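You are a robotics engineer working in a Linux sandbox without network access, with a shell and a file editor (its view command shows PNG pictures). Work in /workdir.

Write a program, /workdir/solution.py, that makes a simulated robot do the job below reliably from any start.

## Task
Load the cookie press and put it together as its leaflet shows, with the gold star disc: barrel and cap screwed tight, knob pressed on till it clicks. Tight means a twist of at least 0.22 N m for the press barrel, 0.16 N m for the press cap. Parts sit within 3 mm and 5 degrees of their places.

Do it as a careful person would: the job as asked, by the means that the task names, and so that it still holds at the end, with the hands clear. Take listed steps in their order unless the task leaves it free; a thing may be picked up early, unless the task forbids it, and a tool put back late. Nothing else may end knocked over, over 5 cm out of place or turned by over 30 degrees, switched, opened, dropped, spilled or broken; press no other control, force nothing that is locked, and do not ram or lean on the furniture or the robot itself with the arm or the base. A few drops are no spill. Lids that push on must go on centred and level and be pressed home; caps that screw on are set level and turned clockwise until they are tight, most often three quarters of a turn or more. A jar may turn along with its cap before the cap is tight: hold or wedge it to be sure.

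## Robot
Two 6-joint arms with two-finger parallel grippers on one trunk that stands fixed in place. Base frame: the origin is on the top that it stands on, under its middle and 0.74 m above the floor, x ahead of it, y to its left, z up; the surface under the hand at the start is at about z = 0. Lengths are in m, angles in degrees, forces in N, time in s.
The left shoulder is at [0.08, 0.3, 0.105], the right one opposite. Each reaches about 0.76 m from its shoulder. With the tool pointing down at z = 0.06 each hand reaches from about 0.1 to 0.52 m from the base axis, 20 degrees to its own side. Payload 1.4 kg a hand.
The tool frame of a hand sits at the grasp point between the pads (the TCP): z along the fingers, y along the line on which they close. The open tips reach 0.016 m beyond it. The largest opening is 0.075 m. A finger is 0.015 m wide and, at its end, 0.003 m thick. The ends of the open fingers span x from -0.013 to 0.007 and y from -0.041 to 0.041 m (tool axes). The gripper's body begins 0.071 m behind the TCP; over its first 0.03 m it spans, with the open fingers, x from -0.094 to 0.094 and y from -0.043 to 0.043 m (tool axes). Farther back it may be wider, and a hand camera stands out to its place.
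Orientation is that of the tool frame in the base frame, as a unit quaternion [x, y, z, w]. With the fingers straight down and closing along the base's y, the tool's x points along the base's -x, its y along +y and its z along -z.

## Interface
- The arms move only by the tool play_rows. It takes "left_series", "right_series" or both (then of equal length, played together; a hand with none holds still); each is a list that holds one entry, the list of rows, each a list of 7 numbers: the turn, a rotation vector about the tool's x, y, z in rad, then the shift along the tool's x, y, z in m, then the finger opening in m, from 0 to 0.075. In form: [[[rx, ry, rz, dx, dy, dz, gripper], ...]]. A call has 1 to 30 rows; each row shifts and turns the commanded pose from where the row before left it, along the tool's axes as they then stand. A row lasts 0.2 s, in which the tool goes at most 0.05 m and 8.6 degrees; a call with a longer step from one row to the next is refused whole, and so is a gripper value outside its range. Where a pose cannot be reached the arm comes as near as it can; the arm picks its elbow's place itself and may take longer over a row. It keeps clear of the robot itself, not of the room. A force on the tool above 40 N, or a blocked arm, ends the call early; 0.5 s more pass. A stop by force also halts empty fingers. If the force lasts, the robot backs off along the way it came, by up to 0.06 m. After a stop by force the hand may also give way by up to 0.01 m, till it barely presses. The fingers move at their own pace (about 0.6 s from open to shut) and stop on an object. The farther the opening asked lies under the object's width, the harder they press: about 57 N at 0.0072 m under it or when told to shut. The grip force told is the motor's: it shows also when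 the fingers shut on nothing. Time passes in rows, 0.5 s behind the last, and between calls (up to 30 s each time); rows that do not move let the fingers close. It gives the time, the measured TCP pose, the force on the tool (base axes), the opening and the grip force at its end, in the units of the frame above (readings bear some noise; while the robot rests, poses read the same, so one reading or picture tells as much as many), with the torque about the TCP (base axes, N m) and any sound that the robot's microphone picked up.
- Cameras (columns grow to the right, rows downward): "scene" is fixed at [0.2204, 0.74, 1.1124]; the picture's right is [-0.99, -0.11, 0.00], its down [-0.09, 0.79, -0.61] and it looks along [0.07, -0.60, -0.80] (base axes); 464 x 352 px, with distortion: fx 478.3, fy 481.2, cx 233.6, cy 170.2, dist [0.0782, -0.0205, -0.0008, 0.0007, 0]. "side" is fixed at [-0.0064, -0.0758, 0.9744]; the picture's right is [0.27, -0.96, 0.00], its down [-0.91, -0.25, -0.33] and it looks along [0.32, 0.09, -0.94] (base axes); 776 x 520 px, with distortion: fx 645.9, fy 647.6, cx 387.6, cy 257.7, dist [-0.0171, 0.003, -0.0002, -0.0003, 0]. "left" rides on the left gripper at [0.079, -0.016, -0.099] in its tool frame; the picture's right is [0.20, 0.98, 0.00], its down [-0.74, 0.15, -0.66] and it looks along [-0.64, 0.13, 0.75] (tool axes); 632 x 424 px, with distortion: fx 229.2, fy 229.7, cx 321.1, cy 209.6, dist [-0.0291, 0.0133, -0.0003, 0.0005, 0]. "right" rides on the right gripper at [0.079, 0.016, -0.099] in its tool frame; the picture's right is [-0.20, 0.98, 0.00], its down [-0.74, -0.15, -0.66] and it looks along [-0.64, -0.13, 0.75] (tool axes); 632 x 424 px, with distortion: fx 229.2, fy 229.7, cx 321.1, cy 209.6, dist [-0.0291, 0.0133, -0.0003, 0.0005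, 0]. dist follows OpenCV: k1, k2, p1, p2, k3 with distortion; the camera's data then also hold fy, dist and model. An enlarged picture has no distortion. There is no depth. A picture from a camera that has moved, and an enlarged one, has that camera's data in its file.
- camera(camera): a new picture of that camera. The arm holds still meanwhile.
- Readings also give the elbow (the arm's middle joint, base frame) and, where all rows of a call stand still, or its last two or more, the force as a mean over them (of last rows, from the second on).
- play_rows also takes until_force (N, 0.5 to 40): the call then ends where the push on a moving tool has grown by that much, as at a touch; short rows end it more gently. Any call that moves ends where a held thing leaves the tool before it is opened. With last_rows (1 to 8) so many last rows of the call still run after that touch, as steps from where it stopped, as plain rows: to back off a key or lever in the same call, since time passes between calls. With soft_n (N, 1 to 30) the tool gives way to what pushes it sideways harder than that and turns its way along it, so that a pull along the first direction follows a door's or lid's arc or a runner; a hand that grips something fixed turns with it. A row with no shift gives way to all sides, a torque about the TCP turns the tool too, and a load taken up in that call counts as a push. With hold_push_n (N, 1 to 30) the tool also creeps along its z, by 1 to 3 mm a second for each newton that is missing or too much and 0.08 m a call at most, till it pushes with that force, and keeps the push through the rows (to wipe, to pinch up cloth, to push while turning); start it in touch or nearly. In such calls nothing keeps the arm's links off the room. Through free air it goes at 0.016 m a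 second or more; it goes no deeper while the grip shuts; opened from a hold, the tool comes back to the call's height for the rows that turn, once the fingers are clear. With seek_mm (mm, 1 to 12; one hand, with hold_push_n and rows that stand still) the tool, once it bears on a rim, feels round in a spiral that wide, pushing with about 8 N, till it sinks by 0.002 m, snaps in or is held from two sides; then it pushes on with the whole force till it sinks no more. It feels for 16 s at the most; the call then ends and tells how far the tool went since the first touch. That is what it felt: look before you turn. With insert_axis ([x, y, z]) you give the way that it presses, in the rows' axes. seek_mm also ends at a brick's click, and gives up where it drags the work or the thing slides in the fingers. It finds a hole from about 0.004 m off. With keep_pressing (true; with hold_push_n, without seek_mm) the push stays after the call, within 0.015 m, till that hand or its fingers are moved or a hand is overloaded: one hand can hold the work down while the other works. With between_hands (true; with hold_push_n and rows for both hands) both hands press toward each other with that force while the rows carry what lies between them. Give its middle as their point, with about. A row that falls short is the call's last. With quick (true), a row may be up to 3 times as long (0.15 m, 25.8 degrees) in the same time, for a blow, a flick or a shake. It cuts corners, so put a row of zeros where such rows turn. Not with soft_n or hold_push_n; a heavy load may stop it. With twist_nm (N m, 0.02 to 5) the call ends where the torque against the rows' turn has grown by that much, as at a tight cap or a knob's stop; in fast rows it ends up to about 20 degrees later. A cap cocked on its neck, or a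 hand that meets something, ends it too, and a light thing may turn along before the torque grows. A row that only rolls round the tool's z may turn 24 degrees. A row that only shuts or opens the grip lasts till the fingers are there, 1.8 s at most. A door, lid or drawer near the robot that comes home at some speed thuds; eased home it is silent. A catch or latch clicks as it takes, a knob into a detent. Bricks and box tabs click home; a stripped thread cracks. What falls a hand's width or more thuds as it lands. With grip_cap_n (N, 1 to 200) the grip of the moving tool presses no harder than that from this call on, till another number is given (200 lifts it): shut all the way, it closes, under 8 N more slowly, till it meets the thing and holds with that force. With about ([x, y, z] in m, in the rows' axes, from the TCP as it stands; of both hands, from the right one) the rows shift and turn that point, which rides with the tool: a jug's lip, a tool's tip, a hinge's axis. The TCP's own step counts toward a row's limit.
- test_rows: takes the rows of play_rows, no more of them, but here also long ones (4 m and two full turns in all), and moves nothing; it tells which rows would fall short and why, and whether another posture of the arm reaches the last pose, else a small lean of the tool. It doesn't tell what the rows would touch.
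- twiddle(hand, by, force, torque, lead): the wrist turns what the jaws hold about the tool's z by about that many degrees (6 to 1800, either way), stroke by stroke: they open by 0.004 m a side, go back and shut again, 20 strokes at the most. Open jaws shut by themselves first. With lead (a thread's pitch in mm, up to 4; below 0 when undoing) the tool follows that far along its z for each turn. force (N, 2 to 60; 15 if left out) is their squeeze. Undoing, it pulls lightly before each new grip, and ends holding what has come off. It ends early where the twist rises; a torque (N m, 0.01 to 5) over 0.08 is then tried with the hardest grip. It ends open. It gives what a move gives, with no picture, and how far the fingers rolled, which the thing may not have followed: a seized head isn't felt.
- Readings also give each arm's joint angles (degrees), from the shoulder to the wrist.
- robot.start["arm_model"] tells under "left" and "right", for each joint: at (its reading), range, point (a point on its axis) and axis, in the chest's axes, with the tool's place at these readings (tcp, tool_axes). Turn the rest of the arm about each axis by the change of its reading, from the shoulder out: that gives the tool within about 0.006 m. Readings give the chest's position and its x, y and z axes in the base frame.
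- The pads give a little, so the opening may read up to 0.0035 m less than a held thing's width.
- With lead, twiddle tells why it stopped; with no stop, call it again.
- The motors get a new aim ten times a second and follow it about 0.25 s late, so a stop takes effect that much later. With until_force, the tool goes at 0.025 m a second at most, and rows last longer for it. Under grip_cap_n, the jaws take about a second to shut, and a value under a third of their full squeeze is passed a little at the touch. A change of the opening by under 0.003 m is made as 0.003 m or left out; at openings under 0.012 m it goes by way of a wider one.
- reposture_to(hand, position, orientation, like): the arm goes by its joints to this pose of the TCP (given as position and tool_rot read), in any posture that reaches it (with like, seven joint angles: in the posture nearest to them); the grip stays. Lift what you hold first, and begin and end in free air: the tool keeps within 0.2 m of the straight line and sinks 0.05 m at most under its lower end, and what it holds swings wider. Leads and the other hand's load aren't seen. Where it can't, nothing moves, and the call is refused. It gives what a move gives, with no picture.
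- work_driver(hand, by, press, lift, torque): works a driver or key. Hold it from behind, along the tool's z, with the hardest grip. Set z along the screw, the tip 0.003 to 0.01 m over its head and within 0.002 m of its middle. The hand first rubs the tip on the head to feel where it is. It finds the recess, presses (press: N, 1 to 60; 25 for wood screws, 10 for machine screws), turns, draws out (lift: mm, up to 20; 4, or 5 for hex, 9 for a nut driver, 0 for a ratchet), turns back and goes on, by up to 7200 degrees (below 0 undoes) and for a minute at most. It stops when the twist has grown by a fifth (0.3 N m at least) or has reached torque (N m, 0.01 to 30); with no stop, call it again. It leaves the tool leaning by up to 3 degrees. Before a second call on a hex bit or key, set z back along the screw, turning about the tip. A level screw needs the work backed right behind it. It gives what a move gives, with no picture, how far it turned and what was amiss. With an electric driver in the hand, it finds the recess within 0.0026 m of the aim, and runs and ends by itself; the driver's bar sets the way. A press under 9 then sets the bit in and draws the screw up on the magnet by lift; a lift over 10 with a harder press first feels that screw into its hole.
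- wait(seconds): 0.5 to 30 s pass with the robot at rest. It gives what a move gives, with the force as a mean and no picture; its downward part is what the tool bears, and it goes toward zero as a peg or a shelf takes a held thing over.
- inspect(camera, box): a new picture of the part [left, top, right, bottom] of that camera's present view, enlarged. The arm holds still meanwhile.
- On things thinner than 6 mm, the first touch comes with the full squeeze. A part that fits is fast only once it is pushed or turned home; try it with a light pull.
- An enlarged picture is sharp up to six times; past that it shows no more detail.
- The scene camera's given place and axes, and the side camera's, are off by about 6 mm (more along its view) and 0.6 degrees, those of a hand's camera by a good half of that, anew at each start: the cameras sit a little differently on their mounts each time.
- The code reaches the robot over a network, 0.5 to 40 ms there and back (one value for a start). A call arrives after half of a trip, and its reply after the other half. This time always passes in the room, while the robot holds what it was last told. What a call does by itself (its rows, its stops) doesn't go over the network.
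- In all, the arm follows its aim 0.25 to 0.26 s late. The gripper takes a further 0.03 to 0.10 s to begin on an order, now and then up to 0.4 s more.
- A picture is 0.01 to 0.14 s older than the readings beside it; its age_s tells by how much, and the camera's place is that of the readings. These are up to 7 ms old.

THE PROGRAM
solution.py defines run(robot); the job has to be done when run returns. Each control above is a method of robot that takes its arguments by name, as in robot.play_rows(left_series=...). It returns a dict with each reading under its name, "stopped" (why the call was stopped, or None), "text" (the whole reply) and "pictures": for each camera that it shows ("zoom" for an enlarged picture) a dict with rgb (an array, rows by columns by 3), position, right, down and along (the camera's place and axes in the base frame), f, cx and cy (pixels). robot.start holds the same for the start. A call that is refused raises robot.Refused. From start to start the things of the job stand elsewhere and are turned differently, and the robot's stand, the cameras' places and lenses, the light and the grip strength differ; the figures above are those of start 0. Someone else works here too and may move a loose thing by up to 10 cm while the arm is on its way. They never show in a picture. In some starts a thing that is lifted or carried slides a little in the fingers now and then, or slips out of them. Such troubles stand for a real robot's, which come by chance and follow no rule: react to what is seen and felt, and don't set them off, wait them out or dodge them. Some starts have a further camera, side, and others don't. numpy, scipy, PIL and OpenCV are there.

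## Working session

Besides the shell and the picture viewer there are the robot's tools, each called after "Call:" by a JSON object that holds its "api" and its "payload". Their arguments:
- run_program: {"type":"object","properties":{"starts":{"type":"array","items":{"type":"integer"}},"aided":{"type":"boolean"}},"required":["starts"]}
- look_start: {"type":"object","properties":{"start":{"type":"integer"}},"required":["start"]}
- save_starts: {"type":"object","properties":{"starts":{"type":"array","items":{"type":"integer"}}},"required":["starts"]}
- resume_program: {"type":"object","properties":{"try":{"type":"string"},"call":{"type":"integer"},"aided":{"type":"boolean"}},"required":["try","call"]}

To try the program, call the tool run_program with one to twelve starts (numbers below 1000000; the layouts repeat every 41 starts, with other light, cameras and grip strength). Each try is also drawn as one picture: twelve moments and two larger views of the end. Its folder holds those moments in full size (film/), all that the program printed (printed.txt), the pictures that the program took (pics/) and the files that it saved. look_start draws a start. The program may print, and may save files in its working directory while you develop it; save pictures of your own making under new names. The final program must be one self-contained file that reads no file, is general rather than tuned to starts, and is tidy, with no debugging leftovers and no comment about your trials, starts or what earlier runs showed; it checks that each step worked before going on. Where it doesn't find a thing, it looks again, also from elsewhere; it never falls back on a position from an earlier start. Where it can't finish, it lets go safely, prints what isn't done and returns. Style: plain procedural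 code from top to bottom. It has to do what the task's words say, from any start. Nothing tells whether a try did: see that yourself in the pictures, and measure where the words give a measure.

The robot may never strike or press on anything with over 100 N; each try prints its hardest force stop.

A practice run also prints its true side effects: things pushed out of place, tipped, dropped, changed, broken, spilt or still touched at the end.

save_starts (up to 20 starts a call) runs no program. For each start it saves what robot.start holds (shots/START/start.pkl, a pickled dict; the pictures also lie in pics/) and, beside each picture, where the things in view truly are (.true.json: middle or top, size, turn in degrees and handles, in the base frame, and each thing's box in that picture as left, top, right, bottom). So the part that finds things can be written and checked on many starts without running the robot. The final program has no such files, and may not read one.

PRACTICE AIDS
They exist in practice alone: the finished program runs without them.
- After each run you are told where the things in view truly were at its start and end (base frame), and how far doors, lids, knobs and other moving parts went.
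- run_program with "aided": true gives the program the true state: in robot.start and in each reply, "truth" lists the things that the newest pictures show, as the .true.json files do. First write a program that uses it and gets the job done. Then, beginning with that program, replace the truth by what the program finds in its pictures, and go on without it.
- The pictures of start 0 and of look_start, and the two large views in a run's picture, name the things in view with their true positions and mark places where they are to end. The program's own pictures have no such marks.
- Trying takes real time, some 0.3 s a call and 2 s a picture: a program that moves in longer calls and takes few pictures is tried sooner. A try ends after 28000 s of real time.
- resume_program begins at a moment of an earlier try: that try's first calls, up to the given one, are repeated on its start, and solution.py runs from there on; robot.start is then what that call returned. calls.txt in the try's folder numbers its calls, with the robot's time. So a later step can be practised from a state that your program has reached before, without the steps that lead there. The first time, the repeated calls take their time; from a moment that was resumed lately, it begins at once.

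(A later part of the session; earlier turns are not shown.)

Call:
{"api": "run_program", "payload": {"starts": [31,32,33,34,35,36,37,38,39,40], "aided": false}}

```text
start 31: the program ran to its end; ended at 887 s after 818 calls; force stops 0; side effects: none; picture: runs/073_start31/film.png
truly, at the start (base frame, m): cookie press foot middle [0.265, -0.16, 0.017], turned 149.0 degrees; gold star disc middle [0.305, -0.02, 0.02], turned -90.0 degrees; brown dough round middle [0.222, 0.147, 0.012], turned -17.0 degrees; cream dough round middle [0.345, 0.06, 0.022], turned 16.0 degrees; pink dough round middle [0.423, 0.143, 0.012], turned -98.0 degrees; press plunger middle [0.291, -0.267, 0.042], turned -106.0 degrees; orange stop collar middle [0.333, -0.417, 0.017], turned -100.0 degrees; press barrel middle [0.387, -0.11, 0.026], turned 145.0 degrees; press cap middle [0.26, -0.428, 0.018], turned -72.0 degrees; plunger knob middle [0.361, -0.494, 0.015], turned 5.0 degrees; press parts board middle [0.305, -0.38, 0.005], turned -90.0 degrees; dough board middle [0.305, 0.02, 0.009], turned -90.0 degrees; black cross disc middle [0.387, -0.02, 0.02], turned -90.0 degrees; silver sun disc middle [0.223, -0.02, 0.02], turned -90.0 degrees; yellow t-shirt middle [0.097, -0.994, 0.026], its own corners (two of the hem, then the upper outer ends) [[-0.017, -1.015, 0.002], [0.064, -1.015, 0.001], [0.115, -0.937, 0.004], [0.101, -0.999, 0.027]], the middle of its top edge [0.008, -0.959, 0.004], 23% lying open
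truly, at the end (base frame, m): cookie press foot middle [0.265, -0.161, 0.017], turned 119.0 degrees; gold star disc middle [0.264, -0.16, 0.022], turned -133.0 degrees; brown dough round middle [0.265, -0.161, 0.036], turned -64.0 degrees; cream dough round middle [0.265, -0.161, 0.06], turned -23.0 degrees; pink dough round middle [0.265, -0.16, 0.084], turned -145.0 degrees; press plunger middle [0.265, -0.161, 0.137], turned -65.0 degrees; orange stop collar middle [0.265, -0.161, 0.142], turned -31.0 degrees; press barrel middle [0.265, -0.161, 0.076], turned -22.0 degrees; press cap middle [0.265, -0.161, 0.127], turned -180.0 degrees; plunger knob middle [0.265, -0.161, 0.183], turned 129.0 degrees; press parts board middle [0.305, -0.38, 0.005], turned -90.0 degrees; cookie press leaflet middle [0.577, -0.148, 0.133], turned -88.0 degrees; silver sun disc middle [0.223, -0.02, 0.02], turned -90.0 degrees; dough board middle [0.305, 0.021, 0.009], turned -90.0 degrees; black cross disc middle [0.387, -0.02, 0.02], turned -90.0 degrees
the cookie press is loaded and put together

start 32: the program ran to its end; ended at 893 s after 837 calls; force stops 0; side effects: none; picture: runs/073_start32/film.png
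truly, at the start (base frame, m): cookie press foot middle [0.335, -0.089, 0.017], turned 98.0 degrees; gold star disc middle [0.355, 0.08, 0.02], turned -90.0 degrees; brown dough round middle [0.236, 0.218, 0.018], turned 136.0 degrees; cream dough round middle [0.371, 0.159, 0.022], turned 167.0 degrees; pink dough round middle [0.521, 0.19, 0.012], turned 172.0 degrees; press plunger middle [0.408, -0.386, 0.042], turned -118.0 degrees; orange stop collar middle [0.396, -0.289, 0.017], turned -172.0 degrees; press barrel middle [0.236, -0.292, 0.034], turned 91.0 degrees; press cap middle [0.318, -0.245, 0.018], turned 62.0 degrees; plunger knob middle [0.479, -0.164, 0.015], turned 93.0 degrees; press parts board middle [0.355, -0.28, 0.005], turned -90.0 degrees; dough board middle [0.355, 0.12, 0.009], turned -90.0 degrees; black cross disc middle [0.437, 0.08, 0.02], turned -90.0 degrees; silver sun disc middle [0.273, 0.08, 0.02], turned -90.0 degrees; cookie press leaflet middle [0.619, -0.064, 0.133], turned -90.0 degrees
truly, at the end (base frame, m): cookie press foot middle [0.333, -0.087, 0.017], turned 78.0 degrees; gold star disc middle [0.333, -0.087, 0.022], turned -136.0 degrees; brown dough round middle [0.333, -0.086, 0.036], turned -2.0 degrees; cream dough round middle [0.332, -0.086, 0.06], turned 129.0 degrees; pink dough round middle [0.333, -0.087, 0.084], turned 119.0 degrees; press plunger middle [0.333, -0.088, 0.137], turned -66.0 degrees; orange stop collar middle [0.333, -0.087, 0.142], turned -135.0 degrees; press barrel middle [0.333, -0.087, 0.076], turned -172.0 degrees; press cap middle [0.333, -0.087, 0.127], turned -75.0 degrees; plunger knob middle [0.333, -0.088, 0.183], turned 125.0 degrees; press parts board middle [0.355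, -0.28, 0.005], turned -90.0 degrees; dough board middle [0.355, 0.12, 0.009], turned -90.0 degrees; silver sun disc middle [0.273, 0.08, 0.02], turned -90.0 degrees; black cross disc middle [0.437, 0.08, 0.02], turned -90.0 degrees
the cookie press is loaded and put together

start 33: the program ran to its end; ended at 892 s after 844 calls; force stops 0; side effects: none; picture: runs/073_start33/film.png
truly, at the start (base frame, m): cookie press foot middle [0.256, 0.004, 0.017], turned -114.0 degrees; gold star disc middle [0.307, 0.178, 0.02], turned -91.0 degrees; brown dough round middle [0.241, 0.355, 0.012], turned 67.0 degrees; cream dough round middle [0.309, 0.258, 0.022], turned -91.0 degrees; pink dough round middle [0.254, 0.112, 0.012], turned -42.0 degrees; press plunger middle [0.136, -0.21, 0.042], turned 74.0 degrees; orange stop collar middle [0.31, -0.228, 0.017], turned 83.0 degrees; press barrel middle [0.411, -0.053, 0.026], turned 145.0 degrees; press cap middle [0.268, -0.149, 0.018], turned 2.0 degrees; plunger knob middle [0.367, -0.321, 0.015], turned 161.0 degrees; black cross disc middle [0.389, 0.177, 0.02], turned -91.0 degrees; dough board middle [0.308, 0.218, 0.009], turned -91.0 degrees; press parts board middle [0.305, -0.18, 0.005], turned -90.0 degrees; silver sun disc middle [0.225, 0.18, 0.02], turned -91.0 degrees; cookie press leaflet middle [0.577, 0.02, 0.133], turned -90.0 degrees
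truly, at the end (base frame, m): cookie press foot middle [0.228, 0.021, 0.017], turned 66.0 degrees; gold star disc middle [0.228, 0.022, 0.022], turned 51.0 degrees; brown dough round middle [0.227, 0.021, 0.036], turned -53.0 degrees; cream dough round middle [0.228, 0.02, 0.06], turned -144.0 degrees; pink dough round middle [0.229, 0.022, 0.084], turned -28.0 degrees; press plunger middle [0.228, 0.021, 0.137], turned 99.0 degrees; orange stop collar middle [0.228, 0.021, 0.142], turned 138.0 degrees; press barrel middle [0.228, 0.021, 0.076], turned -107.0 degrees; press cap middle [0.228, 0.021, 0.127], turned 174.0 degrees; plunger knob middle [0.228, 0.021, 0.183], turned -112.0 degrees; dough board middle [0.308, 0.218, 0.009], turned -91.0 degrees; silver sun disc middle [0.225, 0.18, 0.02], turned -91.0 degrees; black cross disc middle [0.389, 0.177, 0.02], turned -91.0 degrees; press parts board middle [0.305, -0.18, 0.005], turned -90.0 degrees; yellow t-shirt middle [0.097, -0.794, 0.026], its own corners (two of the hem, then the upper outer ends) [[-0.017, -0.815, 0.002], [0.064, -0.815, 0.001], [0.115, -0.737, 0.004], [0.101, -0.799, 0.027]], the middle of its top edge [0.008, -0.759, 0.004], 23% lying open
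the cookie press is loaded and put together

start 34: the program ran to its end; ended at 1089 s after 1020 calls; force stops 0; side effects: none; picture: runs/073_start34/film.png
truly, at the start (base frame, m): cookie press foot middle [0.34, -0.192, 0.017], turned 155.0 degrees; gold star disc middle [0.309, -0.028, 0.02], turned -82.0 degrees; brown dough round middle [0.212, 0.099, 0.017], turned 17.0 degrees; cream dough round middle [0.298, 0.051, 0.022], turned -82.0 degrees; pink dough round middle [0.322, -0.095, 0.012], turned 5.0 degrees; press plunger middle [0.449, -0.485, 0.042], turned 25.0 degrees; orange stop collar middle [0.3, -0.43, 0.017], turned -90.0 degrees; press barrel middle [0.186, -0.457, 0.034], turned 111.0 degrees; press cap middle [0.3, -0.345, 0.018], turned -90.0 degrees; plunger knob middle [0.415, -0.331, 0.025], turned 16.0 degrees; press parts board middle [0.305, -0.38, 0.005], turned -90.0 degrees; cookie press leaflet middle [0.557, -0.197, 0.133], turned -90.0 degrees; black cross disc middle [0.39, -0.016, 0.02], turned -82.0 degrees; dough board middle [0.303, 0.012, 0.009], turned -82.0 degrees; silver sun disc middle [0.228, -0.04, 0.02], turned -82.0 degrees
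truly, at the end (base frame, m): cookie press foot middle [0.357, -0.196, 0.017], turned 54.0 degrees; gold star disc middle [0.357, -0.197, 0.022], turned 152.0 degrees; brown dough round middle [0.357, -0.196, 0.036], turned -52.0 degrees; cream dough round middle [0.358, -0.196, 0.06], turned -124.0 degrees; pink dough round middle [0.357, -0.195, 0.084], turned -10.0 degrees; press plunger middle [0.357, -0.196, 0.137], turned 75.0 degrees; orange stop collar middle [0.358, -0.196, 0.142], turned -41.0 degrees; press barrel middle [0.357, -0.196, 0.076], turned -95.0 degrees; press cap middle [0.357, -0.196, 0.127], turned 141.0 degrees; plunger knob middle [0.357, -0.196, 0.183], turned 88.0 degrees; press parts board middle [0.305, -0.38, 0.005], turned -90.0 degrees; cookie press leaflet middle [0.557, -0.197, 0.133], turned -90.0 degrees; silver sun disc middle [0.228, -0.04, 0.02], turned -82.0 degrees; black cross disc middle [0.39, -0.016, 0.02], turned -82.0 degrees
trouble: the press is out of view
trouble: the press is out of view
trouble: the press is out of view
the cookie press is loaded and put together

start 35: the program crashed; ended at 465 s after 435 calls; force stops 0; side effects: none; picture: runs/073_start35/film.png
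truly, at the start (base frame, m): cookie press foot middle [0.313, -0.174, 0.017], turned -91.0 degrees; gold star disc middle [0.291, -0.029, 0.02], turned -91.0 degrees; brown dough round middle [0.138, -0.064, 0.012], turned -55.0 degrees; cream dough round middle [0.341, 0.058, 0.022], turned -115.0 degrees; pink dough round middle [0.418, -0.28, 0.017], turned 90.0 degrees; press plunger middle [0.425, -0.542, 0.012], turned 161.0 degrees; orange stop collar middle [0.3, -0.43, 0.017], turned -90.0 degrees; press barrel middle [0.219, -0.205, 0.026], turned 94.0 degrees; press cap middle [0.314, -0.359, 0.018], turned 5.0 degrees; plunger knob middle [0.223, -0.43, 0.025], turned 144.0 degrees; press parts board middle [0.305, -0.38, 0.005], turned -90.0 degrees; dough board middle [0.292, 0.011, 0.009], turned -91.0 degrees; black cross disc middle [0.373, -0.031, 0.02], turned -91.0 degrees; silver sun disc middle [0.209, -0.028, 0.02], turned -91.0 degrees; yellow t-shirt middle [0.097, -0.994, 0.026], its own corners (two of the hem, then the upper outer ends) [[-0.017, -1.015, 0.002], [0.064, -1.015, 0.001], [0.115, -0.937, 0.004], [0.101, -0.999, 0.027]], the middle of its top edge [0.008, -0.959, 0.004], 23% lying open
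truly, at the end (base frame, m): cookie press foot middle [0.314, -0.17, 0.017], turned -91.0 degrees; gold star disc middle [0.314, -0.17, 0.022], turned -110.0 degrees; brown dough round middle [0.138, -0.064, 0.012], turned -55.0 degrees; cream dough round middle [0.341, 0.058, 0.022], turned -115.0 degrees; pink dough round middle [0.418, -0.28, 0.017], turned 90.0 degrees; press plunger middle [0.425, -0.542, 0.012], turned 161.0 degrees; orange stop collar middle [0.3, -0.43, 0.017], turned -90.0 degrees; press barrel middle [0.314, -0.17, 0.082], turned -175.0 degrees; press cap middle [0.314, -0.359, 0.018], turned 5.0 degrees; plunger knob middle [0.223, -0.43, 0.025], turned 144.0 degrees; black cross disc middle [0.373, -0.031, 0.02], turned -91.0 degrees; press parts board middle [0.305, -0.38, 0.005], turned -90.0 degrees; silver sun disc middle [0.209, -0.028, 0.02], turned -91.0 degrees; dough board middle [0.292, 0.011, 0.009], turned -91.0 degrees; cookie press leaflet middle [0.569, -0.137, 0.133], turned -92.0 degrees
trouble: the press is out of view
trouble: the press is out of view
trouble: the press is out of view
trouble: the left arm has no room to turn
  r = _umath_linalg.det(a, signature=signature)
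Traceback (most recent call last):
  File "solution.py", line 2031, in run
    while to_do and fit(to_do[0]):
                    ~~~^^^^^^^^^^
  File "solution.py", line 1994, in fit
    attempt(recover, name)
    ~~~~~~~^^^^^^^^^^^^^^^
  File "solution.py", line 33, in attempt
    step(*arguments)
    ~~~~^^^^^^^^^^^^
  File "solution.py", line 1974, in recover
    attempt(get_clear, hand, name)
    ~~~~~~~^^^^^^^^^^^^^^^^^^^^^^^
  File "solution.py", line 33, in attempt
    step(*arguments)
    ~~~~^^^^^^^^^^^^
  File "solution.py", line 1930, in get_clear
    relax(hand)
    ~~~~~^^^^^^
  File "solution.py", line 284, in relax
    drive(hand, [arms[hand]["joints"]], 8)
    ~~~~~^^^^^^^^^^^^^^^^^^^^^^^^^^^^^^^^^
  File "solution.py", line 225, in drive
    excess = max(norm(origin(moves), axis=1).max() / step, norm(turn_of(moves), axis=1).max() / 8)
                                                                ~~~~~~~^^^^^^^
  File "solution.py", line 79, in turn_of
    return Rotation.from_matrix(pose[..., :3, :3]).as_rotvec(degrees=True)
           ~~~~~~~~~~~~~~~~~~~~^^^^^^^^^^^^^^^^^^^
  File "scipy/spatial/transform/_rotation.pyx", line 1159, in scipy.spatial.transform._rotation.Rotation.from_matrix
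numpy.linalg.LinAlgError: SVD did not converge

start 36: the program ran to its end; ended at 991 s after 906 calls; force stops 0; side effects: none; picture: runs/073_start36/film.png
truly, at the start (base frame, m): cookie press foot middle [0.332, -0.073, 0.017], turned -51.0 degrees; gold star disc middle [0.355, 0.08, 0.02], turned -90.0 degrees; brown dough round middle [0.516, 0.21, 0.012], turned 115.0 degrees; cream dough round middle [0.355, 0.16, 0.022], turned -90.0 degrees; pink dough round middle [0.342, 0.225, 0.012], turned 161.0 degrees; press plunger middle [0.444, -0.169, 0.042], turned 93.0 degrees; orange stop collar middle [0.333, -0.323, 0.017], turned -127.0 degrees; press barrel middle [0.313, -0.16, 0.026], turned 68.0 degrees; press cap middle [0.314, -0.253, 0.018], turned -89.0 degrees; plunger knob middle [0.48, -0.013, 0.015], turned 71.0 degrees; press parts board middle [0.32, -0.288, 0.005], turned -89.0 degrees; dough board middle [0.355, 0.12, 0.009], turned -90.0 degrees; black cross disc middle [0.437, 0.08, 0.02], turned -90.0 degrees; silver sun disc middle [0.273, 0.08, 0.02], turned -90.0 degrees; cookie press leaflet middle [0.627, -0.082, 0.133], turned -90.0 degrees
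truly, at the end (base frame, m): cookie press foot middle [0.34, -0.064, 0.017], turned 141.0 degrees; gold star disc middle [0.341, -0.064, 0.022], turned 87.0 degrees; brown dough round middle [0.34, -0.064, 0.036], turned 67.0 degrees; cream dough round middle [0.341, -0.063, 0.06], turned -125.0 degrees; pink dough round middle [0.341, -0.064, 0.084], turned -165.0 degrees; press plunger middle [0.341, -0.064, 0.137], turned 114.0 degrees; orange stop collar middle [0.341, -0.064, 0.142], turned -109.0 degrees; press barrel middle [0.34, -0.064, 0.076], turned 23.0 degrees; press cap middle [0.34, -0.064, 0.127], turned 81.0 degrees; plunger knob middle [0.341, -0.064, 0.183], turned 81.0 degrees; press parts board middle [0.32, -0.288, 0.005], turned -89.0 degrees; dough board middle [0.355, 0.12, 0.009], turned -90.0 degrees; silver sun disc middle [0.273, 0.08, 0.02], turned -90.0 degrees; black cross disc middle [0.437, 0.08, 0.02], turned -90.0 degrees
the cookie press is loaded and put together

start 37: the program ran to its end; ended at 975 s after 975 calls; force stops 0; side effects: none; picture: runs/073_start37/film.png
truly, at the start (base frame, m): cookie press foot middle [0.336, 0.014, 0.017], turned -153.0 degrees; gold star disc middle [0.355, 0.18, 0.02], turned -90.0 degrees; brown dough round middle [0.272, 0.293, 0.022], turned -44.0 degrees; cream dough round middle [0.355, 0.26, 0.022], turned -90.0 degrees; pink dough round middle [0.483, 0.091, 0.012], turned 65.0 degrees; press plunger middle [0.257, -0.25, 0.052], turned -129.0 degrees; orange stop collar middle [0.35, -0.23, 0.017], turned -90.0 degrees; press barrel middle [0.379, -0.308, 0.026], turned -22.0 degrees; press cap middle [0.338, -0.131, 0.018], turned -107.0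 degrees; plunger knob middle [0.454, -0.118, 0.025], turned -130.0 degrees; dough board middle [0.355, 0.22, 0.009], turned -90.0 degrees; black cross disc middle [0.437, 0.18, 0.02], turned -90.0 degrees; press parts board middle [0.355, -0.18, 0.005], turned -90.0 degrees; silver sun disc middle [0.273, 0.18, 0.02], turned -90.0 degrees; cookie press leaflet middle [0.623, 0.067, 0.133], turned -89.0 degrees
truly, at the end (base frame, m): cookie press foot middle [0.327, 0.02, 0.017], turned 156.0 degrees; gold star disc middle [0.327, 0.02, 0.022], turned -162.0 degrees; brown dough round middle [0.327, 0.019, 0.036], turned -118.0 degrees; cream dough round middle [0.327, 0.02, 0.06], turned -125.0 degrees; pink dough round middle [0.327, 0.02, 0.084], turned 35.0 degrees; press plunger middle [0.326, 0.02, 0.137], turned -110.0 degrees; orange stop collar middle [0.326, 0.02, 0.142], turned -85.0 degrees; press barrel middle [0.327, 0.02, 0.076], turned 147.0 degrees; press cap middle [0.327, 0.02, 0.127], turned 92.0 degrees; plunger knob middle [0.326, 0.02, 0.183], turned -82.0 degrees; dough board middle [0.355, 0.22, 0.009], turned -90.0 degrees; silver sun disc middle [0.273, 0.18, 0.02], turned -90.0 degrees; press parts board middle [0.355, -0.18, 0.005], turned -90.0 degrees; black cross disc middle [0.437, 0.18, 0.02], turned -90.0 degrees; yellow t-shirt middle [0.147, -0.794, 0.026], its own corners (two of the hem, then the upper outer ends) [[0.033, -0.815, 0.002], [0.114, -0.815, 0.001], [0.165, -0.737, 0.004], [0.151, -0.799, 0.027]], the middle of its top edge [0.058, -0.759, 0.004], 23% lying open
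the cookie press is loaded and put together

start 38: the program ran to its end; ended at 884 s after 663 calls; force stops 0; side effects: none; picture: runs/073_start38/film.png
truly, at the start (base frame, m): cookie press foot middle [0.336, 0.05, 0.017], turned -178.0 degrees; gold star disc middle [0.34, 0.176, 0.02], turned -89.0 degrees; brown dough round middle [0.307, -0.056, 0.012], turned 3.0 degrees; cream dough round middle [0.339, 0.256, 0.022], turned -89.0 degrees; pink dough round middle [0.417, 0.293, 0.022], turned 98.0 degrees; press plunger middle [0.38, -0.317, 0.042], turned 21.0 degrees; orange stop collar middle [0.35, -0.23, 0.017], turned -90.0 degrees; press barrel middle [0.433, -0.219, 0.036], turned -113.0 degrees; press cap middle [0.323, -0.144, 0.018], turned 45.0 degrees; plunger knob middle [0.26, -0.238, 0.025], turned 149.0 degrees; dough board middle [0.34, 0.216, 0.009], turned -89.0 degrees; black cross disc middle [0.422, 0.177, 0.02], turned -89.0 degrees; press parts board middle [0.355, -0.18, 0.005], turned -90.0 degrees; silver sun disc middle [0.258, 0.175, 0.02], turned -89.0 degrees; cookie press leaflet middle [0.629, 0.055, 0.133], turned -90.0 degrees
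truly, at the end (base frame, m): cookie press foot middle [0.336, 0.05, 0.017], turned -178.0 degrees; gold star disc middle [0.335, 0.051, 0.022], turned -101.0 degrees; brown dough round middle [0.307, -0.056, 0.012], turned 3.0 degrees; cream dough round middle [0.339, 0.256, 0.022], turned -89.0 degrees; pink dough round middle [0.417, 0.293, 0.022], turned 98.0 degrees; press plunger middle [0.38, -0.317, 0.042], turned 21.0 degrees; orange stop collar middle [0.35, -0.23, 0.017], turned -90.0 degrees; press barrel middle [0.433, -0.219, 0.036], turned -113.0 degrees; press cap middle [0.323, -0.144, 0.018], turned 45.0 degrees; plunger knob middle [0.26, -0.238, 0.025], turned 149.0 degrees; dough board middle [0.34, 0.216, 0.009], turned -89.0 degrees; silver sun disc middle [0.258, 0.175, 0.02], turned -89.0 degrees; press parts board middle [0.355, -0.18, 0.005], turned -90.0 degrees; black cross disc middle [0.422, 0.177, 0.02], turned -89.0 degrees; yellow t-shirt middle [0.147, -0.794, 0.026], its own corners (two of the hem, then the upper outer ends) [[0.033, -0.815, 0.002], [0.114, -0.815, 0.001], [0.165, -0.737, 0.004], [0.151, -0.799, 0.027]], the middle of its top edge [0.058, -0.759, 0.004], 23% lying open
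trouble: the barrel is nowhere to be seen
trouble: the barrel is nowhere to be seen
trouble: the barrel is nowhere to be seen
trouble: the barrel is nowhere to be seen
trouble: the barrel is nowhere to be seen
trouble: the barrel is nowhere to be seen
trouble: the barrel is nowhere to be seen
not done: barrel, brown dough, cream dough, pink dough, plunger, cap, collar, knob

start 39: the program ran to its end; ended at 913 s after 895 calls; force stops 0; side effects: none; picture: runs/073_start39/film.png
truly, at the start (base frame, m): cookie press foot middle [0.318, -0.158, 0.017], turned -104.0 degrees; gold star disc middle [0.355, 0.03, 0.02], turned -90.0 degrees; brown dough round middle [0.445, -0.037, 0.012], turned -152.0 degrees; cream dough round middle [0.355, 0.11, 0.022], turned -90.0 degrees; pink dough round middle [0.459, 0.202, 0.012], turned 13.0 degrees; press plunger middle [0.478, -0.375, 0.052], turned 8.0 degrees; orange stop collar middle [0.375, -0.373, 0.017], turned 24.0 degrees; press barrel middle [0.473, -0.187, 0.025], turned 65.0 degrees; press cap middle [0.35, -0.295, 0.018], turned -90.0 degrees; plunger knob middle [0.212, -0.246, 0.015], turned -147.0 degrees; press parts board middle [0.355, -0.33, 0.005], turned -90.0 degrees; dough board middle [0.355, 0.07, 0.009], turned -90.0 degrees; cookie press leaflet middle [0.622, -0.152, 0.133], turned -90.0 degrees; black cross disc middle [0.437, 0.03, 0.02], turned -90.0 degrees; silver sun disc middle [0.273, 0.03, 0.02], turned -90.0 degrees
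truly, at the end (base frame, m): cookie press foot middle [0.303, -0.149, 0.017], turned -139.0 degrees; gold star disc middle [0.303, -0.149, 0.022], turned -140.0 degrees; brown dough round middle [0.302, -0.149, 0.036], turned 151.0 degrees; cream dough round middle [0.303, -0.148, 0.06], turned -118.0 degrees; pink dough round middle [0.303, -0.15, 0.084], turned -53.0 degrees; press plunger middle [0.303, -0.15, 0.137], turned 29.0 degrees; orange stop collar middle [0.302, -0.149, 0.142], turned 75.0 degrees; press barrel middle [0.303, -0.149, 0.076], turned -4.0 degrees; press cap middle [0.303, -0.149, 0.127], turned 100.0 degrees; plunger knob middle [0.303, -0.15, 0.183], turned -54.0 degrees; press parts board middle [0.355, -0.33, 0.005], turned -90.0 degrees; dough board middle [0.355, 0.07, 0.009], turned -90.0 degrees; silver sun disc middle [0.273, 0.03, 0.02], turned -90.0 degrees
trouble: the cream dough is not in the fingers
trouble: the cream dough is not in the fingers
the cookie press is loaded and put together

start 40: the program ran to its end; ended at 944 s after 862 calls; force stops 0; side effects: none; picture: runs/073_start40/film.png
truly, at the start (base frame, m): cookie press foot middle [0.268, -0.115, 0.017], turned 65.0 degrees; gold star disc middle [0.311, 0.076, 0.02], turned -92.0 degrees; brown dough round middle [0.432, 0.152, 0.022], turned -9.0 degrees; cream dough round middle [0.314, 0.156, 0.022], turned -92.0 degrees; pink dough round middle [0.26, 0.252, 0.012], turned 14.0 degrees; press plunger middle [0.16, -0.237, 0.042], turned -33.0 degrees; orange stop collar middle [0.3, -0.33, 0.017], turned -90.0 degrees; press barrel middle [0.23, -0.343, 0.035], turned -92.0 degrees; press cap middle [0.3, -0.245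, 0.018], turned -90.0 degrees; plunger knob middle [0.449, -0.384, 0.015], turned 134.0 degrees; press parts board middle [0.305, -0.28, 0.005], turned -90.0 degrees; dough board middle [0.313, 0.116, 0.009], turned -92.0 degrees; black cross disc middle [0.393, 0.073, 0.02], turned -92.0 degrees; cookie press leaflet middle [0.556, -0.107, 0.133], turned -90.0 degrees; silver sun disc middle [0.229, 0.078, 0.02], turned -92.0 degrees
truly, at the end (base frame, m): cookie press foot middle [0.276, -0.105, 0.017], turned 30.0 degrees; gold star disc middle [0.276, -0.105, 0.022], turned -149.0 degrees; brown dough round middle [0.276, -0.105, 0.036], turned -33.0 degrees; cream dough round middle [0.276, -0.106, 0.06], turned -117.0 degrees; pink dough round middle [0.276, -0.106, 0.084], turned -11.0 degrees; press plunger middle [0.277, -0.106, 0.137], turned -4.0 degrees; orange stop collar middle [0.276, -0.106, 0.142], turned -28.0 degrees; press barrel middle [0.276, -0.105, 0.076], turned -45.0 degrees; press cap middle [0.276, -0.105, 0.127], turned 90.0 degrees; plunger knob middle [0.277, -0.105, 0.183], turned -139.0 degrees; press parts board middle [0.305, -0.28, 0.005], turned -90.0 degrees; dough board middle [0.313, 0.116, 0.009], turned -92.0 degrees; silver sun disc middle [0.229, 0.078, 0.02], turned -92.0 degrees; black cross disc middle [0.393, 0.073, 0.02], turned -92.0 degrees; cookie press leaflet middle [0.556, -0.107, 0.133], turned -90.0 degrees
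the cookie press is loaded and put together
```

```bash
cd /workdir; ls runs/073_start35 | head; ls runs/073_start35/pics | wc -l; cat off.py; cat pics.py; cat src/x_dev.py | head -80; cat src/y_run.py; cat mk.sh
```

```text
calls.txt
film
film.png
pics
printed.txt
solution.py
336
# offline harness: fake robot that serves pictures from a collected survey
import os; os.environ['OMP_NUM_THREADS']='1'; os.environ['OPENBLAS_NUM_THREADS']='1'
import pickle,glob,sys,time,re
for f in sorted(glob.glob('/workdir/src/[a-w]_*.py')): exec(compile(open(f).read(),f,'exec'))
from mont import mont
cv2.setNumThreads(1)
np.set_printoptions(precision=2,suppress=True,linewidth=200)
TRUTH=pickle.load(open('/workdir/truth.pkl','rb'))
TRUTH[7]['plunger knob']=TRUTH[7].get('plunger knob')
TRUTH[23]['cookie press leaflet']=dict(centre=[.502,-.195,.133],yaw=-91,tilt=0)
TN={'foot':'cookie press foot','gold disc':'gold star disc','silver disc':'silver sun disc','black disc':'black cross disc','barrel':'press barrel','brown dough':'brown dough round','cream dough':'cream dough round','pink dough':'pink dough round','plunger':'press plunger','cap':'press cap','collar':'orange stop collar','knob':'plunger knob'}
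DATA={int(re.findall(r'start(\d+)',d)[0]):d for d in glob.glob('/workdir/runs/01[01]_start*/')}
class Fake:
    def __init__(s,n):
        s.L=pickle.load(open(DATA[n]+'log.pkl','rb')); s.F=sorted(glob.glob(DATA[n]+'pics/*zoom.png')); s.n=0
    def at(s,h,tag):
        s.i=[i for i,l in enumerate(s.L) if l['hand']==h and l['tag']==tag][0]; l=s.L[s.i]; arms[h].update(joints=l['q'],gap=l['gap']); s.mos=None
    def fing(s,h,g):
        s.i=[i for i,l in enumerate(s.L) if l['hand']==h and l['tag']=='fing'][(75,30,0).index(g)]; l=s.L[s.i]; arms[h].update(joints=l['q'],gap=l['gap'])
    def im(s,i): return cv2.imread(s.F[i])[:,:,::-1]
    def warp(s,i,f,cx,cy,size):
        l=s.L[i]; k=f/l['f']; M=np.array([[k,0,cx-k*l['cx']],[0,k,cy-k*l['cy']]])
        im=np.float32(s.im(i)); return cv2.warpAffine(im,M,size,flags=cv2.INTER_CUBIC,borderMode=cv2.BORDER_REPLICATE),cv2.warpAffine(np.ones(im.shape[:2],np.float32),M,size,borderValue=0)
    def inspect(s,camera,box):
        l=s.L[s.i]; s.n+=1
        if list(box)==l['box']: return {'pictures':{'zoom':dict(rgb=s.im(s.i),f=l['f'],cx=l['cx'],cy=l['cy'])}}
        if s.mos is None:
            g=(450,642,416,(1264,842)); w,_=s.warp(s.i,*g); acc=w*1e-3; ws=1e-3
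            for k in range(1,5):
                t,m=s.warp(s.i+k,*g); m=m[...,None]; t=t*((w*m).sum((0,1))/(t*m).sum((0,1))); acc=acc+t*m; ws=ws+m
            s.mos=acc/ws
        w,h=box[2]-box[0],box[3]-box[1]; k=min(632/w,424/h,3.5); f=229*k; cx=(321-box[0])*k; cy=(210-box[1])*k; z=f/450
        im=cv2.warpAffine(s.mos,np.array([[z,0,cx-z*642],[0,z,cy-z*416]]),(int(w*k),int(h*k)),flags=cv2.INTER_CUBIC,borderMode=cv2.BORDER_REPLICATE)
        return {'pictures':{'zoom':dict(rgb=np.uint8(np.clip(im,0,255)),f=f,cx=cx,cy=cy)}}
def set_fingers(h,g,force=0): job['robot'].fing(h,g)
def begin(n):
    pass
    job.clear(); places.clear(); job.update(robot=Fake(n),random=np.random.default_rng(0),sightings=[],leaflet=None,boards=[],stack={'foot':0})
    for h in HANDS: arms[h]=dict(opening=75,error=USUAL_ERROR.copy(),mount=MOUNT[h],held=None,wood=[])
    for h in HANDS: calibrate_mount(h)
def draw(pic,shape,pose,im=None,col=(0,255,0)):
    im=np.uint8(pic['rgb'][:,:,::-1]).copy() if im is None else im
    pose,out,up=facing(pose,pic['eye']); P,T,v=contour(shape,float(out),float(up),2.0)
    for p in project(pic,apply(pose,P[v])):
        if abs(p).max()<5000: cv2.circle(im,(int(p[0]*16),int(p[1]*16)),12,col,-1,cv2.LINE_AA,4)
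    return im
def tmid(n,name):
    t=TRUTH[n].get(TN[name]); return None if t is None else np.array(t['centre'])*1000
class Run:
    """the log of a real run"""
    def __init__(s,d):
        s.d=glob.glob(f'/workdir/runs/{d}/')[0]; L=pickle.load(open(s.d+'log.pkl','rb')); s.pics,s.plays,s.marks=L['pics'],L['plays'],L['marks']; s.F=sorted(glob.glob(s.d+'pics/*zoom.png'),key=lambda f:int(os.path.basename(f).split('_')[0])); s.F=s.F[len(s.F)-len(s.pics):]; s.n=int(re.findall(r'start(\d+)',s.d)[0])%41
    def state(s,k):
        j,a,p=pickle.loads(s.marks[k][2]); job.clear(); job.update(j,robot=s); arms.update(a); places.clear(); places.update(p)
    def inspect(s,camera,box):
        l=s.pics[s.i]; return {'pictures':{'zoom':dict(rgb=cv2.imread(s.F[s.i])[:,:,::-1],f=l['f'],cx=l['cx'],cy=l['cy'])}}
    def pic(s,i):
        s.i=i; l=s.pics[i]; arms[l['hand']].update(joints=l['q'],gap=l['gap'])
        return overview(l['hand']) if l['box']==list(WHOLE_VIEW) else take_picture(l['hand'])
    def wides(s): return [i for i,l in enumerate(s.pics) if l['box']==list(WHOLE_VIEW)]
def pose_of(r,h):
    T=shift(1000*np.array(r[h+'_position'])); T[:3,:3]=Rotation.from_quat(r[h+'_tool_rot']).as_matrix(); return T
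def jac(h,q):
    T=links(h,q)[3]; Ts=links(h,q+1e-3*np.eye(6))[3]
    return np.c_[(origin(Ts)-origin(T))/1000,np.radians(turn_of(Ts@inv(T)))].T/np.radians(1e-3)
def scat(x,y,label='',w=220,h=180):
    im=np.full((h,w,3),255,np.uint8); ok=np.isfinite(x)&np.isfinite(y); x,y=x[ok],y[ok]; a,b=abs(x).max()*1.1+1e-9,abs(y).max()*1.1+1e-9
    cv2.line(im,(0,h//2),(w,h//2),(200,)*3); cv2.line(im,(w//2,0),(w//2,h),(200,)*3); cv2.rectangle(im,(0,0),(w,h),(0,0,0))
    for k,(u,v) in enumerate(zip(x,y)): cv2.circle(im,(int(w/2*(1+u/a)),int(h/2*(1-v/b))),2,(int(255*(1-k/len(x))),0,int(255*k/len(x))),-1)
    cv2.putText(im,'%s x%.2f y%.2f'%(label,a,b),(3,12),0,0.4,(0,0,0)); return im
def scene(n):
    """places from the truth, with the press built up to the collar"""
    job.clear(); places.clear(); T=TRUTH[n]; job.update(free=HANDS,random=np.random.default_rng(0),boards=[],failures=0,busy=None,stack={'foot':0,'barrel':24,'plunger':96,'cap':119,'collar':135})
    for h in HANDS: arms[h]=dict(opening=75,gap=75,error=USUAL_ERROR.copy(),mount=MOUNT[h],held=None,post=posture(h,PARKED),joints=posture(h,PARKED))
    t=T['cookie press leaflet']; job['leaflet']=shift(np.array(t['centre'])*[1000,1000,0])@spin(Z,t['yaw']+90)@shift(-96.5*X)@spin(Y,28)
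    for b in ('dough board','press parts board'):
        if T.get(b): job['boards'].append(shift(np.array(T[b]['centre'])*[1000,1000,0])@spin(Z,T[b]['yaw']+90))
    for k in ('silver disc','black disc','knob','foot'):
        if tmid(n,k) is not None: places[k]=shift(tmid(n,k)-LENGTH[k]/2*Z)
    set_press(places['foot'])
# usage: pics.py RUN firstcall lastcall -> my/m.png
import sys
from off import *
r=Run(sys.argv[1]); a,b=int(sys.argv[2]),int(sys.argv[3])
ims=[]
for i,l in enumerate(r.pics):
    if a<=l['call']<=b:
        im=cv2.imread(r.F[i]); im=cv2.resize(im,None,fx=380/max(im.shape[:2]),fy=380/max(im.shape[:2]),interpolation=cv2.INTER_AREA)
        cv2.putText(im,'%d %s'%(l['call'],l['hand']),(4,16),0,0.55,(0,0,255),2); ims.append(im)
n=len(ims); c=min(n,4); W=380
out=np.zeros((((n+c-1)//c)*W,c*W,3),np.uint8)
for k,im in enumerate(ims): out[k//c*W:k//c*W+im.shape[0],k%c*W:k%c*W+im.shape[1]]=im
cv2.imwrite('my/'+(sys.argv[4] if len(sys.argv)>4 else 'm')+'.png',out); print(n)


# ---- development only
import pickle, time, traceback
np.set_printoptions(precision=2, suppress=True, linewidth=200)
LOG = {"pics": [], "plays": [], "marks": []}
CALLS = [0]
import builtins
DEVLOG = open('dev.txt', 'w')
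def print(*a):
    builtins.print(*a, file=DEVLOG, flush=True)
    if not str(a[0]).startswith((' ', '==')): builtins.print('[%d]' % CALLS[0], *a)
class Spy:
    def __init__(s, r): s.r = r; s.start = r.start; s.Refused = r.Refused
    def __getattr__(s, k):
        f = getattr(s.r, k)
        def g(**kw):
            CALLS[0] += 1; r = f(**kw)
            if k == 'inspect':
                z = r['pictures']['zoom']; h = kw['camera']
                LOG['pics'].append(dict(call=CALLS[0], hand=h, box=kw['box'], q=arms[h]['joints'], gap=arms[h]['gap'], f=z['f'], cx=z['cx'], cy=z['cy'], tag=job.get('tag'), foot=places.get('foot'), held=arms[h]['held'], truth=r.get('truth'), by=[f.name for f in traceback.extract_stack()[-7:-1]]))
            else:
                LOG['plays'].append((CALLS[0], k, kw, {a: b for a, b in r.items() if a != 'pictures'}))
                if r.get('stopped') or r.get('heard') or 'short' in r.get('text', '') and k != 'test_rows': print('  [%d] %s | %s' % (CALLS[0], r.get('stopped'), notes(r)))
            return r
        return g
def mark(tag):
    job['tag'] = tag
    st = pickle.dumps(({k: v for k, v in job.items() if k not in ('robot', 'reply')}, arms, places))
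    LOG['marks'].append((CALLS[0], tag, st)); print('== call', CALLS[0], tag, 'cpu %.0f' % time.process_time())
def dump(): pickle.dump(LOG, open('log.pkl', 'wb'))
def restore(robot, run, tag):
    L = pickle.load(open('/workdir/runs/%s/log.pkl' % run, 'rb')); c, _, st = [m for m in L['marks'] if m[1] == tag][-1]
    j, a, p = pickle.loads(st); begin(Spy(robot)); job.update(j); [arms[h].update(a[h]) for h in HANDS]; places.update(p); job['stack'] = dict(job['stack']); CALLS[0] = c; take_readings(robot.start)
def show(hand, tag=''):
    r = job['reply']; T = tool_pose(hand)
    print('   ', tag, 'tcp', origin(T).round(1), 'Fz', r[hand + '_ft_force'][2], 'Mz', r[hand + '_wrist_torque'][2], 'load', load_at(hand, origin(T, PAD)), notes(r))
def peek(point, half=22, cam='scene'):
    p = job['robot'].r.start['pictures'].get(cam) if 'pictures' in job['robot'].r.start else None
    c = dict(scene=([220.4, 740, 1112.4], [-0.99, -0.11, 0], [-0.09, 0.79, -0.61], [0.07, -0.6, -0.8], 479, 233.6, 170.2), side=([-6.4, -75.8, 974.4], [.27, -.96, 0], [-.91, -.25, -.33], [.32, .09, -.94], 646, 387.6, 257.7))[cam]
    d = np.array(point) - c[0]; z = d @ c[3]; u, v = c[5] + c[4] * (d @ c[1]) / z, c[6] + c[4] * (d @ c[2]) / z
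    CALLS[0] += 1; z = job['robot'].r.inspect(camera=cam, box=[int(u - 1.4 * half), int(v - half), int(u + 1.4 * half), int(v + half)])['pictures']['zoom']
    cv2.imwrite('peek%04d.png' % CALLS[0], z['rgb'][:, :, ::-1])
def notes(r): return ' / '.join(l for l in r['text'].split('\n') if not l.startswith(('time:', 'left_', 'right_', 'chest')) and 'joints allow' not in l)[:260]
real_run = run
def run(robot):
    try: real_run(Spy(robot))
    except Exception: print(traceback.format_exc()[-700:])
    mark('end'); dump()
cat src/[a-w]_*.py src/x_dev.py ${1:-src/y_run.py} > solution.py; python3 -m py_compile solution.py
```

View /workdir/runs/073_start35/film.png

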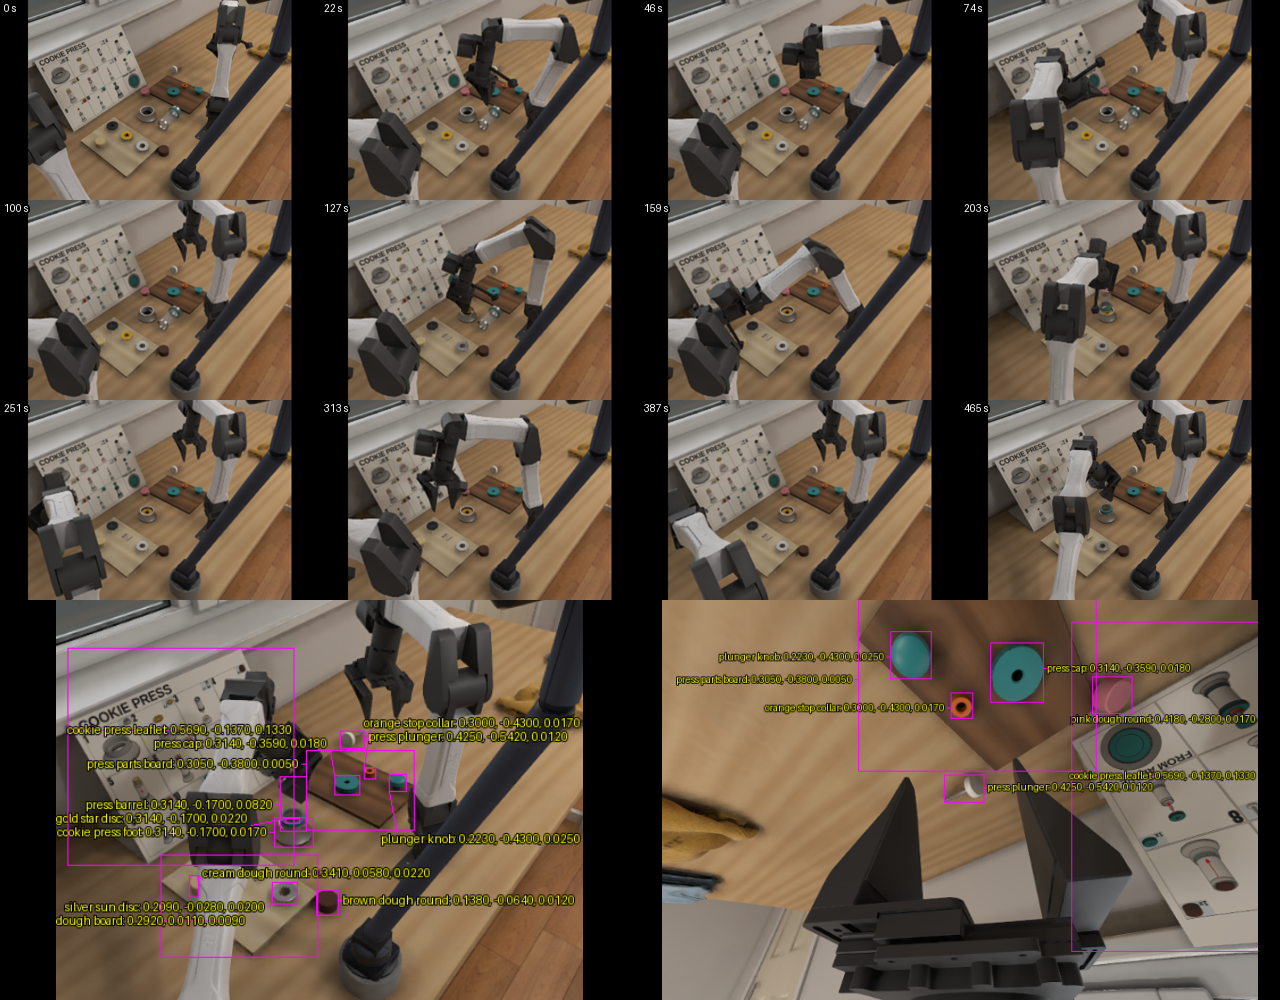

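View /workdir/runs/073_start38/film.png

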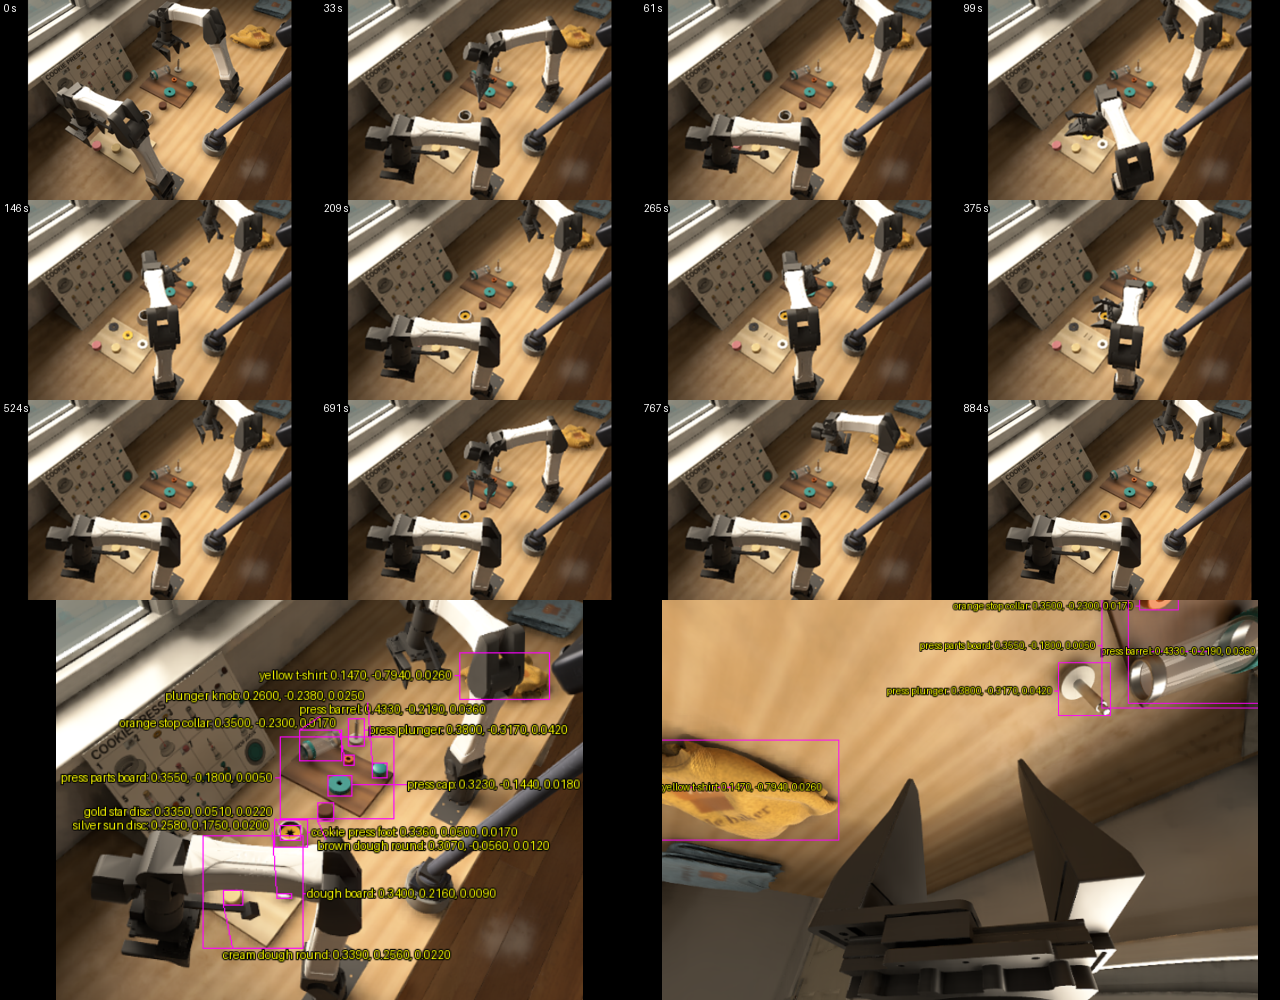

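```bash
cd /workdir; head -c 1500 runs/073_start35/calls.txt; echo; cat runs/073_start35/printed.txt | head; grep -n '# DEV' src/[a-w]_*.py | cut -c1-170 | head -50; sh mk.sh
```

```text
1 1.4 s play_rows
2 3.7 s play_rows
3 5.0 s play_rows
4 6.9 s play_rows
5 7.6 s play_rows
6 8.6 s play_rows
7 8.6 s inspect
8 9.5 s play_rows
9 10.4 s play_rows
10 10.4 s inspect
11 11.4 s play_rows
12 12.3 s play_rows
13 12.3 s inspect
14 15.8 s play_rows
15 15.8 s inspect
16 16.3 s inspect
17 16.7 s inspect
18 17.1 s inspect
19 17.4 s inspect
20 17.7 s inspect
21 17.9 s inspect
22 18.2 s inspect
23 18.7 s inspect
24 19.3 s inspect
25 19.7 s inspect
26 20.2 s inspect
27 21.5 s inspect
28 22.0 s inspect
29 22.4 s inspect
30 24.5 s play_rows
31 24.5 s inspect
32 24.9 s inspect
33 25.3 s inspect
34 25.5 s inspect
35 25.7 s inspect
36 25.9 s inspect
37 26.2 s inspect
38 26.8 s inspect
39 27.1 s inspect
40 27.4 s inspect
41 28.4 s inspect
42 28.9 s inspect
43 29.3 s inspect
44 29.5 s inspect
45 31.6 s play_rows
46 31.6 s inspect
47 32.0 s inspect
48 32.3 s inspect
49 32.8 s inspect
50 33.2 s inspect
51 34.3 s inspect
52 40.8 s play_rows
53 40.8 s inspect
54 41.2 s inspect
55 41.5 s inspect
56 41.8 s inspect
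57 42.4 s inspect
58 43.3 s inspect
59 43.7 s inspect
60 44.0 s inspect
61 46.0 s play_rows
62 46.0 s inspect
63 46.5 s inspect
64 46.7 s inspect
65 46.9 s inspect
66 47.2 s inspect
67 47.8 s inspect
68 48.2 s inspect
69 49.7 s play_rows
70 49.7 s inspect
71 50.2 s inspect
72 51.0 s inspect
73 51.9 s play_rows
74 52.9 s play_rows
75 52.9 s inspect
76 53.8 s play_rows
77 54.7 s play_rows
78 54.7 s inspect
79 55.7 s play_rows
80 56.6 s play_rows
81 56.6 s inspect
82 61.5 s play_
trouble: the press is out of view
trouble: the press is out of view
trouble: the press is out of view
trouble: the left arm has no room to turn
numpy/linalg/_linalg.py:2431: RuntimeWarning: invalid value encountered in det
  r = _umath_linalg.det(a, signature=signature)
Traceback (most recent call last):
src/e_act.py:82:    print("  plan", name, plan and (plan[0], joints_for(plan[0], plan[1] @ plan[2]).round().tolist(), round(atan(plan[2][0, 2], -plan[2][2, 2])), round(or
src/e_act.py:115:    print("  found", name, origin(best), axis_of(best), round(best_rating, 2))  # DEV
src/e_act.py:142:        if rating < 0.55 or norm(origin(inv(tool) @ pose) - origin(grasp)) > 1: print("  held", name, round(rating, 2), origin(inv(tool) @ pose), axis_of
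src/e_act.py:195:        print("  see", name, round(rating, 2), origin(seen) - origin(pose), round(angle_between(axis_of(seen), axis_of(pose)), 1))  # DEV
src/e_act.py:248:    print("  lower %.1f" % depth, origin(tool_pose(hand)) - origin(start), load_at(hand, origin(start)), "%.1f" % (leg[-1] - depth))  # DEV
src/e_act.py:318:    print("  stood", name, round(rating, 2), origin(places[name]), axis_of(places[name]))  # DEV
src/f_build.py:62:    print("  press", shape[0][0], round(rating, 2), origin(press), np.degrees(axis_of(press)[:2]))  # DEV
src/f_build.py:80:        print("  aim", level, error, round(tilt, 2)); LOG.setdefault("aims", []).append((CALLS[0], name, level, held, press, axis, away, top))  # DEV
src/f_build.py:132:        print("  feel", first, origin(held_pose(hand)) - point)  # DEV
src/f_build.py:184:    print("  hole %.2f" % (red - level - reddish))  # DEV
src/f_build.py:199:    print("  height", name, origin(press), "rest %.2f %.2f" % (below.max(), np.median(below)), offsets[below.argmax()][1:], "part %.2f %.2f" % (above.m
src/f_build.py:216:        print("  askew", name, round(rating, 2), origin(pose), axis_of(pose), has_paint(picture, name, pose))  # DEV
src/f_build.py:244:    print("  nudged", origin(tool_pose(hand)) - origin(start), load_at(hand, touch))  # DEV
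src/f_build.py:310:    print("  stroke", push, len(path), np.array(twists[1:]), origin(tool_pose(hand), PAD) - centre)  # DEV
src/f_build.py:322:    print("  regrip", round(rating, 2), origin(pose))  # DEV
src/g_knob.py:78:    print("  click at", force - 3, job["clicked"], load_at(hand, point))  # DEV
src/h_run.py:108:        mark("surveyed")  # DEV
src/h_run.py:110:            mark(to_do[0])  # DEV
```

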